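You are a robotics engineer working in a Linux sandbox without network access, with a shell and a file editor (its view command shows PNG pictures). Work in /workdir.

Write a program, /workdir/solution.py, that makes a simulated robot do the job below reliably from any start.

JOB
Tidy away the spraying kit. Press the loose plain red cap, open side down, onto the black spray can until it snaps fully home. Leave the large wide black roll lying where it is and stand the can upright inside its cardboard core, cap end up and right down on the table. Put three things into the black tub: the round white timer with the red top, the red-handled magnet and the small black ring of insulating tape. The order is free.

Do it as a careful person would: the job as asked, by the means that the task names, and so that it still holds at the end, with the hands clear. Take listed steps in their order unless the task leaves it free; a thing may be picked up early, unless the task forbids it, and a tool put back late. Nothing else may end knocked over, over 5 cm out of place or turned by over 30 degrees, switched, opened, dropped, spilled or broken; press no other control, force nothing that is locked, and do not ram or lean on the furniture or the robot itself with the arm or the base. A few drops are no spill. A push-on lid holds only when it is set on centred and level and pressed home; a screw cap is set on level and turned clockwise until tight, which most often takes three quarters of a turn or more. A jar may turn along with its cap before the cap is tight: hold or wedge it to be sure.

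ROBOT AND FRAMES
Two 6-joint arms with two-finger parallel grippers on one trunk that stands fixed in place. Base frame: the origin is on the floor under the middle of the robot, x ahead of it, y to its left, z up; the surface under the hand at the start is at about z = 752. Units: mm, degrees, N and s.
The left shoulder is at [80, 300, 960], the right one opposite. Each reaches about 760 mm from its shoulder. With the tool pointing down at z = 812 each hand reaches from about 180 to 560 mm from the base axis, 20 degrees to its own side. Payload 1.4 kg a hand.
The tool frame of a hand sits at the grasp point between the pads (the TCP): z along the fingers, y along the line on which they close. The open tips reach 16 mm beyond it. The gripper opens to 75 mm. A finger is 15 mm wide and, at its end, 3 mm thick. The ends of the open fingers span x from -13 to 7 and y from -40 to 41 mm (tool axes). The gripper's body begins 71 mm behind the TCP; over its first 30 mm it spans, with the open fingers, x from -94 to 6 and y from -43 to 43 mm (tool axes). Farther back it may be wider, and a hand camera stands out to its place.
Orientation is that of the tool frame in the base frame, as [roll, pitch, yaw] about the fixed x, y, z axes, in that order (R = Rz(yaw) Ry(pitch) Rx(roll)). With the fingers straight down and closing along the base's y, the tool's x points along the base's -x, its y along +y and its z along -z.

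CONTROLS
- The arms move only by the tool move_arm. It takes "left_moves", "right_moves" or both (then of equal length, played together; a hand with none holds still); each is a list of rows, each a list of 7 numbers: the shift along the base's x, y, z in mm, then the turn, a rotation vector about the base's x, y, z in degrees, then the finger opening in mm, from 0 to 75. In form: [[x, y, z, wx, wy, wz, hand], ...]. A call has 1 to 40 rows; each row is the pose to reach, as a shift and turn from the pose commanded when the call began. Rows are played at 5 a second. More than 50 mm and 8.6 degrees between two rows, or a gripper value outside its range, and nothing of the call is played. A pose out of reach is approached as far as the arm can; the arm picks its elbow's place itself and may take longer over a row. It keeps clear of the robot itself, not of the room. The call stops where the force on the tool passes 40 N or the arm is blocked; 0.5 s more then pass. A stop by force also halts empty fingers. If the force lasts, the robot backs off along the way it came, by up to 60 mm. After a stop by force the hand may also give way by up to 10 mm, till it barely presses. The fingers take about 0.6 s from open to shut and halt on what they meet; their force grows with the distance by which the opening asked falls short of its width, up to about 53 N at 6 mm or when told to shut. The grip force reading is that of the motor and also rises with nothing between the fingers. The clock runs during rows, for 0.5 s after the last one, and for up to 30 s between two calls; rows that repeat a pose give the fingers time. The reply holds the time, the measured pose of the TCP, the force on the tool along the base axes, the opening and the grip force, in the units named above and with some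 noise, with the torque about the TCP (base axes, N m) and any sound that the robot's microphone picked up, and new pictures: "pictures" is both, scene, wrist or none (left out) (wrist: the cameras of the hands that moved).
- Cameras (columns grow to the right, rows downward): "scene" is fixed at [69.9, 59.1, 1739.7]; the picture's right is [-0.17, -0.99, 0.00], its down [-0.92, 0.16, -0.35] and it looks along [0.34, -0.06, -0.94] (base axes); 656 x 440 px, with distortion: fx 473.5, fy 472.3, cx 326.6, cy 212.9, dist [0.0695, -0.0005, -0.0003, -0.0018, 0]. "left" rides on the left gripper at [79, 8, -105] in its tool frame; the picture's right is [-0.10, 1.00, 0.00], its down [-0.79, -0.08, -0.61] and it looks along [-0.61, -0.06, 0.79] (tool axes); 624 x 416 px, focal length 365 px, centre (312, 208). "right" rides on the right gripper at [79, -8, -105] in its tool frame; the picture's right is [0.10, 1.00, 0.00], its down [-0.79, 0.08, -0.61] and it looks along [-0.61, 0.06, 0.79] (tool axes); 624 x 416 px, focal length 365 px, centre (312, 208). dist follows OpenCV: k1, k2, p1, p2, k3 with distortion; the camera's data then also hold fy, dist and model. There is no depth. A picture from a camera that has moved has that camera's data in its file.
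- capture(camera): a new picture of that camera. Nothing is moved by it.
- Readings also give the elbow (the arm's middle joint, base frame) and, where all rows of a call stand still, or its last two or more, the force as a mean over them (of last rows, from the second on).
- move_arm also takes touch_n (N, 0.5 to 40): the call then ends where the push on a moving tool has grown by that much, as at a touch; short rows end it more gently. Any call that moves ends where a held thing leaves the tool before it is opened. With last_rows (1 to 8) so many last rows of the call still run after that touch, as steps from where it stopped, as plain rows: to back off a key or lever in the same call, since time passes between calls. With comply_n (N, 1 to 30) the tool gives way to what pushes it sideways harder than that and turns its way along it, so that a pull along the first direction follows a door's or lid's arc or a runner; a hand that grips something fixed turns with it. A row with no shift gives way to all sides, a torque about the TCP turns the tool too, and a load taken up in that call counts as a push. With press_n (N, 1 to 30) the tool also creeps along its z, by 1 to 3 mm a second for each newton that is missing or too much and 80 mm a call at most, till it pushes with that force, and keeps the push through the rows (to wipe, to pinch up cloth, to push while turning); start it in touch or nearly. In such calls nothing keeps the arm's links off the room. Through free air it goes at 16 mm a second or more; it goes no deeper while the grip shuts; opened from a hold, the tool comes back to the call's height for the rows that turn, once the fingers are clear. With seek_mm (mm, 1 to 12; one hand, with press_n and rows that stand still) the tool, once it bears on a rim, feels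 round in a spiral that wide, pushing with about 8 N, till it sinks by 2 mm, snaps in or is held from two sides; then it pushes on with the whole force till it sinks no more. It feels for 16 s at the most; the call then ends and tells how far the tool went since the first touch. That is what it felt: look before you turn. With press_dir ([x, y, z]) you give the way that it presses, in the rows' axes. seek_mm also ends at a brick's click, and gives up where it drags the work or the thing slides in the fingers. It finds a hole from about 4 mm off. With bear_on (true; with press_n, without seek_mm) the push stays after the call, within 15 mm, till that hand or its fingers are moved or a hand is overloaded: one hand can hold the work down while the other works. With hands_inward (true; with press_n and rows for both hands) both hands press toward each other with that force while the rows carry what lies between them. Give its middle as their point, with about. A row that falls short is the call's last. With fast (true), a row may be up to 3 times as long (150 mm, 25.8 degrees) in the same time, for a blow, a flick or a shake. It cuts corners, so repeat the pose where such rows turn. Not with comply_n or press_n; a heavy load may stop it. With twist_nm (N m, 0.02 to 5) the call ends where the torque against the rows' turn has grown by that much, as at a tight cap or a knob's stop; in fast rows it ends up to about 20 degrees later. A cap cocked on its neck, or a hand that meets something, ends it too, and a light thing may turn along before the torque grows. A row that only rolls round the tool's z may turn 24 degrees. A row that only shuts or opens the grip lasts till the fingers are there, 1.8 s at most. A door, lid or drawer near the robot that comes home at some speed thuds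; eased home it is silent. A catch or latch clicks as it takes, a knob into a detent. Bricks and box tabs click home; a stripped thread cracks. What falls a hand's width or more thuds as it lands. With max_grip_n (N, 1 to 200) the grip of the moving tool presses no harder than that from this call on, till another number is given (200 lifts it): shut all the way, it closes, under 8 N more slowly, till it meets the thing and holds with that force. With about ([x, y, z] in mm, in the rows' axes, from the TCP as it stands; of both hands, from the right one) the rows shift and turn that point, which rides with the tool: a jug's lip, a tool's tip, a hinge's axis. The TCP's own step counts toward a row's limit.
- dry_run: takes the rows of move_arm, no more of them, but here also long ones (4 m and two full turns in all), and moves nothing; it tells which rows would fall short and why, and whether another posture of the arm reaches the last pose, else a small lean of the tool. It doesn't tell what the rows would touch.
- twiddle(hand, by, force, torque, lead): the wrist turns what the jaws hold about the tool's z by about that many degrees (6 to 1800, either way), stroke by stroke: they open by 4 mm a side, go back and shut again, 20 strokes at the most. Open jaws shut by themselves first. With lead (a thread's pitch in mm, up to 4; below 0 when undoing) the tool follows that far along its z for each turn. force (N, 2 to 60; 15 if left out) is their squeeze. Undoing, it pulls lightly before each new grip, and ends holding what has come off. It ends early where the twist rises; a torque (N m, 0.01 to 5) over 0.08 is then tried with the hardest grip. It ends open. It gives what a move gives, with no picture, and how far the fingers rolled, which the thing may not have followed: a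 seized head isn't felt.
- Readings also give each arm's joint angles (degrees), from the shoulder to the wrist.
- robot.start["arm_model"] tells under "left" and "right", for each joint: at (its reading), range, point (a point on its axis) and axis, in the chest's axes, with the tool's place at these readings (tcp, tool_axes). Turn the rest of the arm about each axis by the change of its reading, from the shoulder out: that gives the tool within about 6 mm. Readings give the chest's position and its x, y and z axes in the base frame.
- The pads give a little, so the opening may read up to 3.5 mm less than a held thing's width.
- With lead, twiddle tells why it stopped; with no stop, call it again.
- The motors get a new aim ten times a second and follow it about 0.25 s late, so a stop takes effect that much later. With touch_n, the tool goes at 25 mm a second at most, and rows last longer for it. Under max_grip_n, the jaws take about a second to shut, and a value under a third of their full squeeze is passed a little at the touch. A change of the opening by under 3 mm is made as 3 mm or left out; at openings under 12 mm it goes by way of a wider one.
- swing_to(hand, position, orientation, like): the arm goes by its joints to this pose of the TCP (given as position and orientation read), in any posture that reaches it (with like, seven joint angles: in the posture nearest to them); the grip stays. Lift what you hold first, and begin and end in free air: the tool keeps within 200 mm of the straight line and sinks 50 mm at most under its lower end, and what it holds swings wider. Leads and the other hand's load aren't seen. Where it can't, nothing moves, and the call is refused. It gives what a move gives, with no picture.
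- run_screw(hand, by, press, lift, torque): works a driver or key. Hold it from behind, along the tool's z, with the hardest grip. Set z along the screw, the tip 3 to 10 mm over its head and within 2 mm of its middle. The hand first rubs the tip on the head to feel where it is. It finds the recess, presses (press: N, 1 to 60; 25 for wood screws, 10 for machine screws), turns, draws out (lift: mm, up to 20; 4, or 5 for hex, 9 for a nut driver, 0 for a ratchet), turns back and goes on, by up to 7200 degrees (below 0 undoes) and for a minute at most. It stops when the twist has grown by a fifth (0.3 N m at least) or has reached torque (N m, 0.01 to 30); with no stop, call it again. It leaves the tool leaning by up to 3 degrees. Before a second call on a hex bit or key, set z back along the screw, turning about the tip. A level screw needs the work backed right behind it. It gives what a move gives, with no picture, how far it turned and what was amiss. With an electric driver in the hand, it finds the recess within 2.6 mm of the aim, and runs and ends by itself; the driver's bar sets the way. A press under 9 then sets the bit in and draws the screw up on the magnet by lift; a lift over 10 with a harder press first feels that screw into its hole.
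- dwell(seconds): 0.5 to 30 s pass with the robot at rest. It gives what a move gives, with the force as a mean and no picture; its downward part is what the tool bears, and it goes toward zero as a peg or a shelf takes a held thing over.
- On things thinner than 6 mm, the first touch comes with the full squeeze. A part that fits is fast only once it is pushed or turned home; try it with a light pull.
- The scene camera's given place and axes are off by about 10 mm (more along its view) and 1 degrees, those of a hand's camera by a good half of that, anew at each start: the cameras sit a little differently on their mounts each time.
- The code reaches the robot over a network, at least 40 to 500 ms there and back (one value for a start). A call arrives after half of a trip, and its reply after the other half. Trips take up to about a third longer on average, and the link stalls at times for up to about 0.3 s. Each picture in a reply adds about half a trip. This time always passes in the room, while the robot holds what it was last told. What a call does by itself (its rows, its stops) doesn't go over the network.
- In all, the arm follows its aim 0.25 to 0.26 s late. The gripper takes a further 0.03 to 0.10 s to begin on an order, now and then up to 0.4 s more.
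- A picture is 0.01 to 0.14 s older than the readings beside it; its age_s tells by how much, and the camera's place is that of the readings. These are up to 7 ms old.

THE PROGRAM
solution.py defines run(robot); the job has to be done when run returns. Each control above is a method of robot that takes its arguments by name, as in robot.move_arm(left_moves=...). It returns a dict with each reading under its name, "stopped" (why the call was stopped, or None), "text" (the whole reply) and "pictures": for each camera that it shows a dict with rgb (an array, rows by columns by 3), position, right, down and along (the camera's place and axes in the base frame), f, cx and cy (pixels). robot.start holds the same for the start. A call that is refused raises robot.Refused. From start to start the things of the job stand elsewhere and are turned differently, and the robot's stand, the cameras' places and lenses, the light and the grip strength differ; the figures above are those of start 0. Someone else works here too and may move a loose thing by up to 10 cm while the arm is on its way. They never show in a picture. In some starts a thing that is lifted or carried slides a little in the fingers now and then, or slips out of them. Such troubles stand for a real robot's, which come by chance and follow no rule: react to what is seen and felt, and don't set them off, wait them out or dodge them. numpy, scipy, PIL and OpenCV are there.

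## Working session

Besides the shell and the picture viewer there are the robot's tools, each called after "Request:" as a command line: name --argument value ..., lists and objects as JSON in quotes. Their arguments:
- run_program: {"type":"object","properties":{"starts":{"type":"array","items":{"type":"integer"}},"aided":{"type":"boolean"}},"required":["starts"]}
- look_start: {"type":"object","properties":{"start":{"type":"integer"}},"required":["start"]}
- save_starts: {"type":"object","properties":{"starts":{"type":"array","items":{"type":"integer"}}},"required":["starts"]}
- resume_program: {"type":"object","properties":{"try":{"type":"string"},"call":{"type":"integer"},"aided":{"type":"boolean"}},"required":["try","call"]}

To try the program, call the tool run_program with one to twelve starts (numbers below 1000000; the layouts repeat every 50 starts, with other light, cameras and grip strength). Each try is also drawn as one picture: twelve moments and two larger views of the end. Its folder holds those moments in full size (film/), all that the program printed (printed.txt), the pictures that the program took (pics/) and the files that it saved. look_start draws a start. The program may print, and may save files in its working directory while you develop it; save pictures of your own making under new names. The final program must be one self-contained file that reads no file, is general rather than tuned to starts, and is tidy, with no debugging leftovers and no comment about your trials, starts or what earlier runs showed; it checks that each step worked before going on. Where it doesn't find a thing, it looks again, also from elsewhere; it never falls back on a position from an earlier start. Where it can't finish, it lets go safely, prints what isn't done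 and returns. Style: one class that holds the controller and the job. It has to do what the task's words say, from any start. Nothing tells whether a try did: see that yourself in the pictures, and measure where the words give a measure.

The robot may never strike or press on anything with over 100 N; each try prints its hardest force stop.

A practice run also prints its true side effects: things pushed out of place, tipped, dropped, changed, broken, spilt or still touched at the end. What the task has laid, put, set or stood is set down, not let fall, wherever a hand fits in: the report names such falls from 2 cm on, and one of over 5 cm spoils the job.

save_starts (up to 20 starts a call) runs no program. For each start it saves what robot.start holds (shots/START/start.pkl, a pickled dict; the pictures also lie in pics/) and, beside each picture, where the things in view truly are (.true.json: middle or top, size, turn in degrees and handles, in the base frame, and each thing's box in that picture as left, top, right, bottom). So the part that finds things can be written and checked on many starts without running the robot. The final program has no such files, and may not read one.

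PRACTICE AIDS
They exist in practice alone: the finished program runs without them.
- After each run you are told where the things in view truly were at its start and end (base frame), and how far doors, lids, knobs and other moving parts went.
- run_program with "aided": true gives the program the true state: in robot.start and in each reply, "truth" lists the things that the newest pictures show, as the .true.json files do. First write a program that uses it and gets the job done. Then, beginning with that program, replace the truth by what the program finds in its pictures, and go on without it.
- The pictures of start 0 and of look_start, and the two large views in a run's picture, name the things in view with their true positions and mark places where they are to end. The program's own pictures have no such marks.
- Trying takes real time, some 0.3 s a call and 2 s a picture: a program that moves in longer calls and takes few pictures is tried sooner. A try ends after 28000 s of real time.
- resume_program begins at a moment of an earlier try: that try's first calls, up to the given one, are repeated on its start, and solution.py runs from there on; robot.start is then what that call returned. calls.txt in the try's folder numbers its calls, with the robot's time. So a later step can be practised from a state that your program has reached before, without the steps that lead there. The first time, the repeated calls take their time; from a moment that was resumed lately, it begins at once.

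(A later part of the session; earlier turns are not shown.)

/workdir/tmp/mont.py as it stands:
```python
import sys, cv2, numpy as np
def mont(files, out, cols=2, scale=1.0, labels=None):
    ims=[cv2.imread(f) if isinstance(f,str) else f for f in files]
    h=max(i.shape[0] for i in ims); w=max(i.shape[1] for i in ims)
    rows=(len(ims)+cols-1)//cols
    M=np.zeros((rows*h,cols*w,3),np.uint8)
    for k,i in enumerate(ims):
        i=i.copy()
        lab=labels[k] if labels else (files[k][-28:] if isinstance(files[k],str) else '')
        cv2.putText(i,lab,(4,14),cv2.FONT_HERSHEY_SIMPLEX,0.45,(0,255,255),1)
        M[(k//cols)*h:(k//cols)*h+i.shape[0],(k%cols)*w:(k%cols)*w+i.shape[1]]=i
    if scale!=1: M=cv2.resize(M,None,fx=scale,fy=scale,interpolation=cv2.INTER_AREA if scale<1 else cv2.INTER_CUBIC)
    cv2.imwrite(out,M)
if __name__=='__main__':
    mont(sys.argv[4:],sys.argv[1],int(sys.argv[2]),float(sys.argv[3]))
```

```bash
cd /workdir; python tmp/mont.py tmp/m.png 3 0.75 runs/012_start5/film/0{1,2,7,9}*.png runs/012_start6/film/11*.png runs/012_start3/film/09*.png; grep -v "^ *[0-9.]* *fingers . 75 -> 7" runs/012_start5/log.txt | grep -m1 -A16 "PLAN magnet" | cut -c1-165;  grep -v "^ *[0-9.]* *fingers . 75 -> 7" runs/012_start5/log.txt | grep -m1 -A42 "PLAN can" | cut -c1-165; grep -v "^ *[0-9.]* *fingers . 75 -> 7" runs/012_start6/log.txt | grep -m1 -B12 -A4 "no free" | cut -c1-165
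```

```text
 74.8 PLAN magnet right tilt 0 at [ 3.  0. 52.] w 24 from [ 140. -450.  750.] hd -2 gap 18 -> tub [-40.   8.   3.] hd -6 gap 12 score 9.3
 94.0   g r [ 143. -451.  889.] miss [ 1.8  0.2 -1.2  0.1 -0.   0.3] F [1.6, 0.7, 1.2] b0 o 75.0 
 95.1   g r [ 143. -451.  859.] miss [ 1.3 -0.1 21.2  0.1 -0.   0.3] F [0.3, 1.3, 1.9] b0 o 75.0  right hand out of reach, approached as far as the arm can: row 2 (r
 95.1 LOOK 11 right roll 0.4/0.88; tub 0.2/0.77; magnet 1.0/0.69; can 0.3/0.30 
 97.2   fingers r 48 -> 48.0 grip 0.1
 98.6   g r [ 141. -451.  859.] miss [ 1.6  2.  14.5 -0.4  0.1  0.1] F [2.6, 0.5, 12.5] b0 o 48.1  right hand out of reach, approached as far as the arm can: row 4 (
 99.9   g r [ 141. -451.  859.] miss [ 0.3  2.7 12.1 -0.9  0.   0.2] F [2.9, 2.1, 26.9] b0 o 48.2 
101.0   g r [ 141. -451.  859.] miss [-0.8  3.9 10.6 -1.3  0.1  0.2] F [3.8, 1.4, 28.7] b0 o 48.3  right hand out of reach, approached as far as the arm can: row 2 (
102.0   g r [ 141. -451.  859.] miss [-0.8  4.1 10.2 -1.4  0.2  0.2] F [1.9, 2.1, 31.5] b0 o 48.3  right hand out of reach, approached as far as the arm can: row 2 (
103.1   g r [ 141. -451.  859.] miss [-0.8  4.1 10.2 -1.4  0.2  0.2] F [1.9, 2.8, 31.9] b0 o 48.3  right hand out of reach, approached as far as the arm can: row 2 (
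104.0   g r [ 141. -451.  859.] miss [-0.8  4.1 10.2 -1.4  0.2  0.2] F [2.2, 2.7, 31.3] b0 o 48.3  right hand out of reach, approached as far as the arm can: row 1 (
105.1   g r [ 141. -451.  866.] miss [-0.8  3.9  2.8 -1.2  0.   0.1] F [3.2, 2.0, 34.0] b0 o 48.3 
106.4   g r [ 141. -451.  866.] miss [-3.2 11.8  6.9 -2.8  0.9  0.3] F [1.3, 1.3, 5.9] b0 o 48.1 stopped in row 2 (right hand): the force on the tool passed  stops s
106.4 TROUBLE the right hand was stopped in row 2 (right hand): the force on the tool passed its limit at 42 N (the readings are from after the stop) (hand on the ro
107.5   g r [ 138. -439.  881.] miss [ 2.2 -3.  -4.6  1.1 -0.6 -0.1] F [0.9, 0.2, -1.4] b0 o 48.0  stops so far: 1, the hardest at 42 N
108.7   g r [ 138. -439.  895.] miss [ 1.2 -3.6 -1.3  0.8 -0.6  0. ] F [0.5, 0.2, -3.0] b0 o 48.0  stops so far: 1, the hardest at 42 N
110.6   g r [ 138. -439.  963.] miss [-0.  -0.2  0.6  0.   0.1 -0.1] F [-0.2, -0.7, -2.8] b0 o 48.0  stops so far: 1, the hardest at 42 N
501.2 PLAN can right tilt 20 at [  3.    0.  153.3] w 65 from [ 254. -203.  750.] hd 27 gap 21 -> roll [0. 0. 0.] hd -33 gap 82 score 15.0
504.8   g r [ 257. -202.  986.] miss [-1.8 -0.2  0.4 -0.3  0.3 -0.1] F [1.6, -0.3, 2.5] b0 o 74.5  stops so far: 4, the hardest at 43 N
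504.8 LOOK 39 right tub 0.6/0.70; can 0.5/0.85  MOVED can [3.8 2.5 0.2]
506.7   g r [ 261. -199.  986.] miss [-0.   0.3 -0.2  0.1  0.1  0.1] F [-1.3, -2.8, -2.1] b0 o 74.5  stops so far: 4, the hardest at 43 N
507.9   g r [ 261. -199.  956.] miss [ 0.7 -0.3 -0.2  0.2 -0.2  0. ] F [-0.6, 1.1, 1.4] b0 o 74.5  stops so far: 4, the hardest at 43 N
509.0   g r [ 261. -199.  940.] miss [-1.1  0.5 -1.2 -0.2  0.2 -0.3] F [-1.7, -1.4, -0.4] b0 o 74.5  stops so far: 4, the hardest at 43 N
510.1   g r [ 261. -199.  923.] miss [ 1.7 -0.3  1.5  0.3  0.1  0. ] F [3.1, 1.7, 2.5] b0 o 74.5  stops so far: 4, the hardest at 43 N
511.1   g r [ 261. -199.  908.] miss [-0.3  0.5  0.6 -0.1  0.1  0.3] F [0.2, -1.5, 1.4] b0 o 74.5  stops so far: 4, the hardest at 43 N
512.2   g r [ 261. -199.  905.] miss [-0.4 -1.1 -0.7  0.   0.1 -0.1] F [-1.5, 0.6, 1.2] b0 o 74.5  stops so far: 4, the hardest at 43 N
512.2 LOOK 40 right tub 0.5/0.69; can 0.6/0.76  MOVED can [2.2 0.1 0.2]
514.1   g r [ 262. -199.  904.] miss [ 0.2  0.  -0.6 -0.  -0.1 -0.2] F [-2.6, -0.2, -1.3] b0 o 74.5  stops so far: 4, the hardest at 43 N
516.0   fingers r 0 -> 65.1 grip 26.8
517.3   g r [ 263. -198.  905.] miss [ 0.4 -0.1 -1.4  0.   0.1 -0. ] F [-0.7, -0.5, -5.8] b4 o 65.1  stops so far: 4, the hardest at 43 N
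519.3   g r [ 263. -198.  928.] miss [ 2.9  2.5  4.2 -0.1 -1.6 -0.1] F [-0.8, -0.6, -3.8] b4 o 63.1  stops so far: 4, the hardest at 43 N
521.2   g r [ 266. -196.  983.] miss [-2.4 -1.6 -3.3 -0.1  1.2  0.2] F [-1.3, -0.2, -6.5] b4 o 63.1  stops so far: 4, the hardest at 43 N
525.1   g r [ 293. -523.  993.] miss [-0.1 -3.2 -0.5  0.3 -0.1 -0. ] F [-1.7, 3.7, -6.6] b4 o 63.1  stops so far: 4, the hardest at 43 N
526.2   g r [ 293. -523.  978.] miss [-0.5  1.2 -0.6 -0.2  0.5  0.5] F [2.9, -4.9, -1.2] b4 o 63.1  stops so far: 4, the hardest at 43 N
526.2 LOOK 41 right can 0.4/0.09 d[-1.1 -1.8 -0.2  0.  -0.  -0. ]; roll 0.4/0.75; tub 0.4/0.84 MISSED can MOVED roll [1.  2.4 0. ]
529.0   g r [ 394. -513.  978.] miss [-10.7   1.6  -0.4   1.5   2.   -0.4] F [-6.2, 2.2, -6.1] b4 o 63.1  stops so far: 4, the hardest at 43 N
529.0 LOOK 42 right can 0.5/0.06 d[-1.  -0.7 -0.1  0.1 -0.1 -0. ]; roll 0.1/0.00; tub 0.2/0.90 MISSED can
531.0   g r [ 394. -513.  978.] miss [ 2.3  0.8 -0.9 -0.5 -0.1 -0.3] F [-4.4, 1.5, -5.4] b4 o 63.1  stops so far: 4, the hardest at 43 N
532.0   g r [ 394. -513.  974.] miss [ 3.8 -0.5 -0.5 -0.4 -0.7  0.2] F [7.1, -6.8, 0.0] b4 o 63.1  stops so far: 4, the hardest at 43 N
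533.1   g r [ 394. -513.  970.] miss [ 2.2 -2.   1.7 -0.1 -0.7  0.5] F [5.2, -4.2, -1.0] b4 o 63.1  stops so far: 4, the hardest at 43 N
534.2   g r [ 394. -513.  969.] miss [ 2.   0.2  0.1 -0.3 -0.6 -0.1] F [1.0, -1.4, -3.8] b4 o 63.0  stops so far: 4, the hardest at 43 N
535.2   g r [ 394. -513.  966.] miss [ 0.3 -0.4  0.7 -0.  -0.2 -0. ] F [-1.6, 0.6, -4.7] b4 o 63.0  stops so far: 4, the hardest at 43 N
536.3   g r [ 394. -513.  951.] miss [ 0.6 -0.9  0.2 -0.  -0.1 -0. ] F [-1.3, 1.8, -1.9] b4 o 63.0  stops so far: 4, the hardest at 43 N
537.4   g r [ 394. -513.  935.] miss [-0.7  0.8  0.4 -0.1  0.3 -0.1] F [-2.1, 1.2, -2.8] b4 o 63.0  stops so far: 4, the hardest at 43 N
538.5   g r [ 394. -513.  920.] miss [ 6.3 -4.  14.6  0.1 -2.   0.2] F [5.2, -3.4, 7.2] b4 o 63.0  stops so far: 4, the hardest at 43 N
539.6   g r [ 400. -517.  942.] miss [-0.4  0.5 -7.  -0.1 -0.2  0. ] F [-3.0, 1.9, -4.1] b4 o 63.0  stops so far: 4, the hardest at 43 N
540.9   g r [ 400. -517.  954.] miss [-3.7  2.3 -3.8 -0.   1.2 -0.1] F [-2.5, 1.4, -6.1] b4 o 63.0  stops so far: 4, the hardest at 43 N
542.4   g r [ 400. -517.  978.] miss [ 0.2  0.5 -3.9  0.1  0.3  0.1] F [-4.5, 1.9, -6.2] b4 o 63.0  stops so far: 4, the hardest at 43 N
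543.6   g r [ 400. -517.  944.] miss [-1.2  0.2  0.6  0.1  0.4 -0.1] F [-0.2, -0.1, -2.5] b4 o 63.0  stops so far: 4, the hardest at 43 N
544.7   g r [ 400. -517.  941.] miss [ 0.3 -0.  -0.9  0.1  0.2 -0.1] F [-0.4, -0.4, -2.8] b4 o 62.9  stops so far: 4, the hardest at 43 N
545.8   g r [ 400. -517.  925.] miss [ 1.1 -1.2  9.5 -0.  -0.9 -0.1] F [5.1, -2.9, 6.0] b4 o 62.9  stops so far: 4, the hardest at 43 N
546.9   g r [ 401. -518.  942.] miss [-1.3  1.2 -7.2 -0.4  0.5  0.2] F [-1.4, 1.8, -6.2] b4 o 62.9  stops so far: 4, the hardest at 43 N
548.1   g r [ 401. -518.  954.] miss [ 1.   0.1 -0.9  0.1  0.2  0.1] F [-0.9, 1.0, -7.0] b4 o 62.9  stops so far: 4, the hardest at 43 N
549.6   g r [ 388. -509.  978.] miss [ 0.8 -0.3 -2.7  0.1 -0.1  0.1] F [1.5, -1.1, -5.0] b4 o 62.9  stops so far: 4, the hardest at 43 N
550.9   g r [ 388. -509.  945.] miss [-1.5 -0.6  2.4 -0.1 -0.  -0.1] F [0.5, 0.5, -2.3] b4 o 62.9  stops so far: 4, the hardest at 43 N
552.0   g r [ 388. -509.  931.] miss [-0.2  0.7  2.4 -0.   0.  -0.3] F [0.4, -1.0, 1.3] b4 o 62.9  stops so far: 4, the hardest at 43 N
553.0   g r [ 388. -509.  918.] miss [ 8.  -6.4 14.3  0.2 -3.   0.4] F [4.3, -3.0, 8.0] b4 o 62.8  stops so far: 4, the hardest at 43 N
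554.1   g r [ 396. -516.  940.] miss [ 0.3  0.8 -7.1  0.1  0.1  0.1] F [-3.7, 1.3, -4.9] b4 o 62.8  stops so far: 4, the hardest at 43 N
555.4   g r [ 396. -516.  952.] miss [-8.2  5.5 -9.9  0.   2.7  0.1] F [-0.2, -0.6, -5.6] b4 o 62.8  stops so far: 4, the hardest at 43 N
557.2   g r [ 406. -521.  978.] miss [ 0.5  1.3  0.5 -0.2 -0.  -0.2] F [-4.5, 2.4, -7.0] b4 o 62.8  stops so far: 4, the hardest at 43 N
261.1   g r [486.  61. 905.] miss [ 0.6  1.   2.3  0.2 -0.3  0.1] F [3.5, 2.2, 0.0] b1 o 23.8 
262.8   g r [486.  61. 830.] miss [-2.   0.1 -1.6 -0.1  0.  -0.3] F [-10.8, -8.3, -1.5] b1 o 23.8 
262.8 LOOK 27 right magnet 0.7/0.61 d[ 0.9 -0.1  3.   0.3 -1.3 -0.1]; tape 1.0/0.88; tub 0.4/0.74; can 0.3/0.59  MOVED tub [ 2.5 -1.6 -0. ] MOVED magnet [-0.3 -0.2  
264.8   g r [486.  61. 813.] miss [ 2.1  1.4  1.6 -0.1  0.1 -0. ] F [-9.3, -7.6, -0.2] b1 o 23.8 
265.9   g r [486.  61. 798.] miss [-1.1  0.5 -0.5 -0.2 -0.   0. ] F [5.3, 4.0, 0.4] b1 o 23.8 
266.9   g r [486.  61. 796.] miss [ 1.7 -0.1  1.7  0.2 -0.4  0. ] F [1.1, 0.6, 1.1] b1 o 23.8 
267.9   g r [488.  61. 798.] miss [ 0.6 -0.5 -0.9  0.   0.1  0.1] F [0.0, -1.8, 0.6] b0 o 23.8 
269.6   fingers r 36 -> 35.9 grip 0.0
270.6   g r [488.  61. 806.] miss [-2.9 -3.5 -6.3  0.3  1.  -0.1] F [-0.6, 0.5, -3.2] b0 o 35.9 
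271.9   g r [488.  61. 820.] miss [ 1.8  1.2  4.4  0.  -0.4  0.1] F [-3.8, -4.2, -2.2] b0 o 35.9 
273.1   g r [488.  61. 856.] miss [ 0.6 -0.1  1.6 -0.2 -0.6  0.1] F [-5.1, -4.1, -1.9] b0 o 35.9 
274.3 LOOK 28 right tape 0.9/0.89; tub 0.7/0.69; magnet 0.8/0.77; can 0.2/0.00 
274.3 TROUBLE the right hand finds no free way
276.2   g r [489.  62. 867.] miss [-0.5  0.3 -1.2 -0.1  0.   0. ] F [-2.6, -2.2, -0.8] b0 o 74.8 
277.3   g r [489.  62. 881.] miss [-1.4 -0.4 -3.8 -0.   0.7 -0.1] F [-10.1, -7.0, -1.9] b0 o 74.8 
278.7   g r [489.  62. 919.] miss [ 0.6 -0.6 -0.   0.2 -0.   0. ] F [2.8, 3.4, 0.4] b0 o 74.5 
278.7 TROUBLE the right hand finds no free way
```

View /workdir/tmp/m.png

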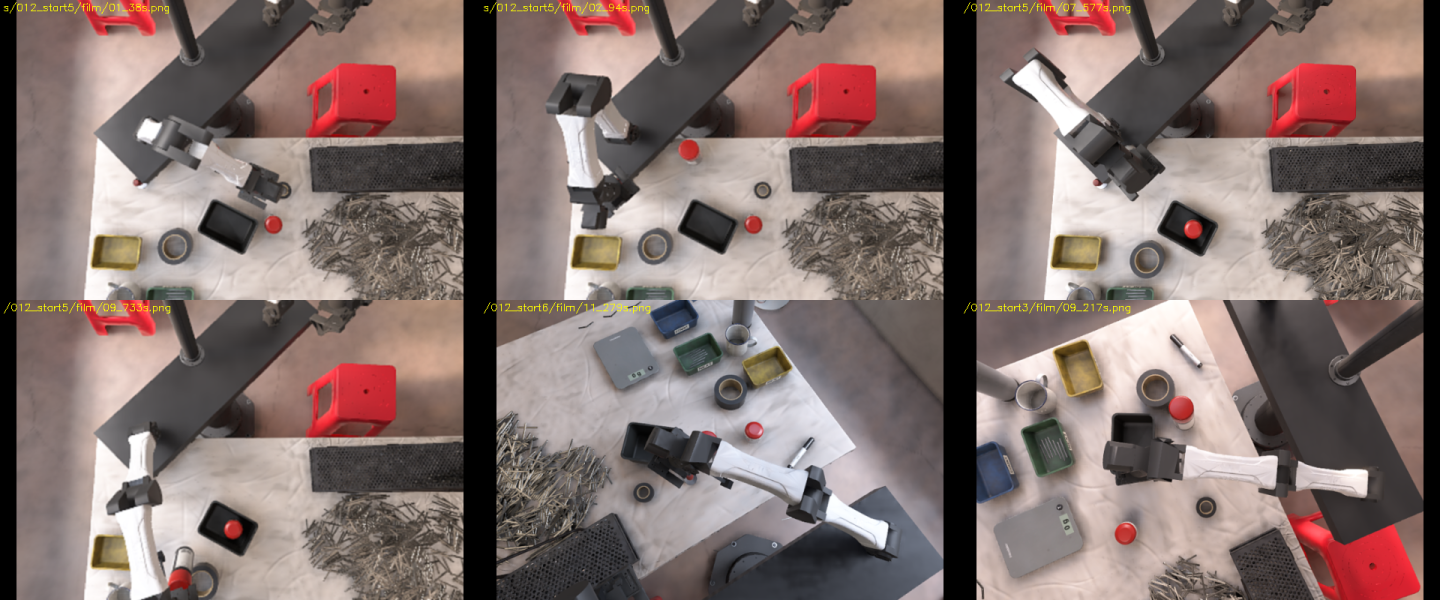

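```bash
cd /workdir && wc -l src/*.py && cat build.sh
```

```text
   93 src/dbg.py
  574 src/p1.py
  474 src/p2.py
  534 src/p3.py
   30 src/x_servo.py
 1705 total
#!/bin/bash
# build.sh [extra files]: concatenates the parts into solution.py
cd /workdir; cat src/p1.py src/p2.py src/p3.py "$@" > solution.py; python -c "import solution"
```

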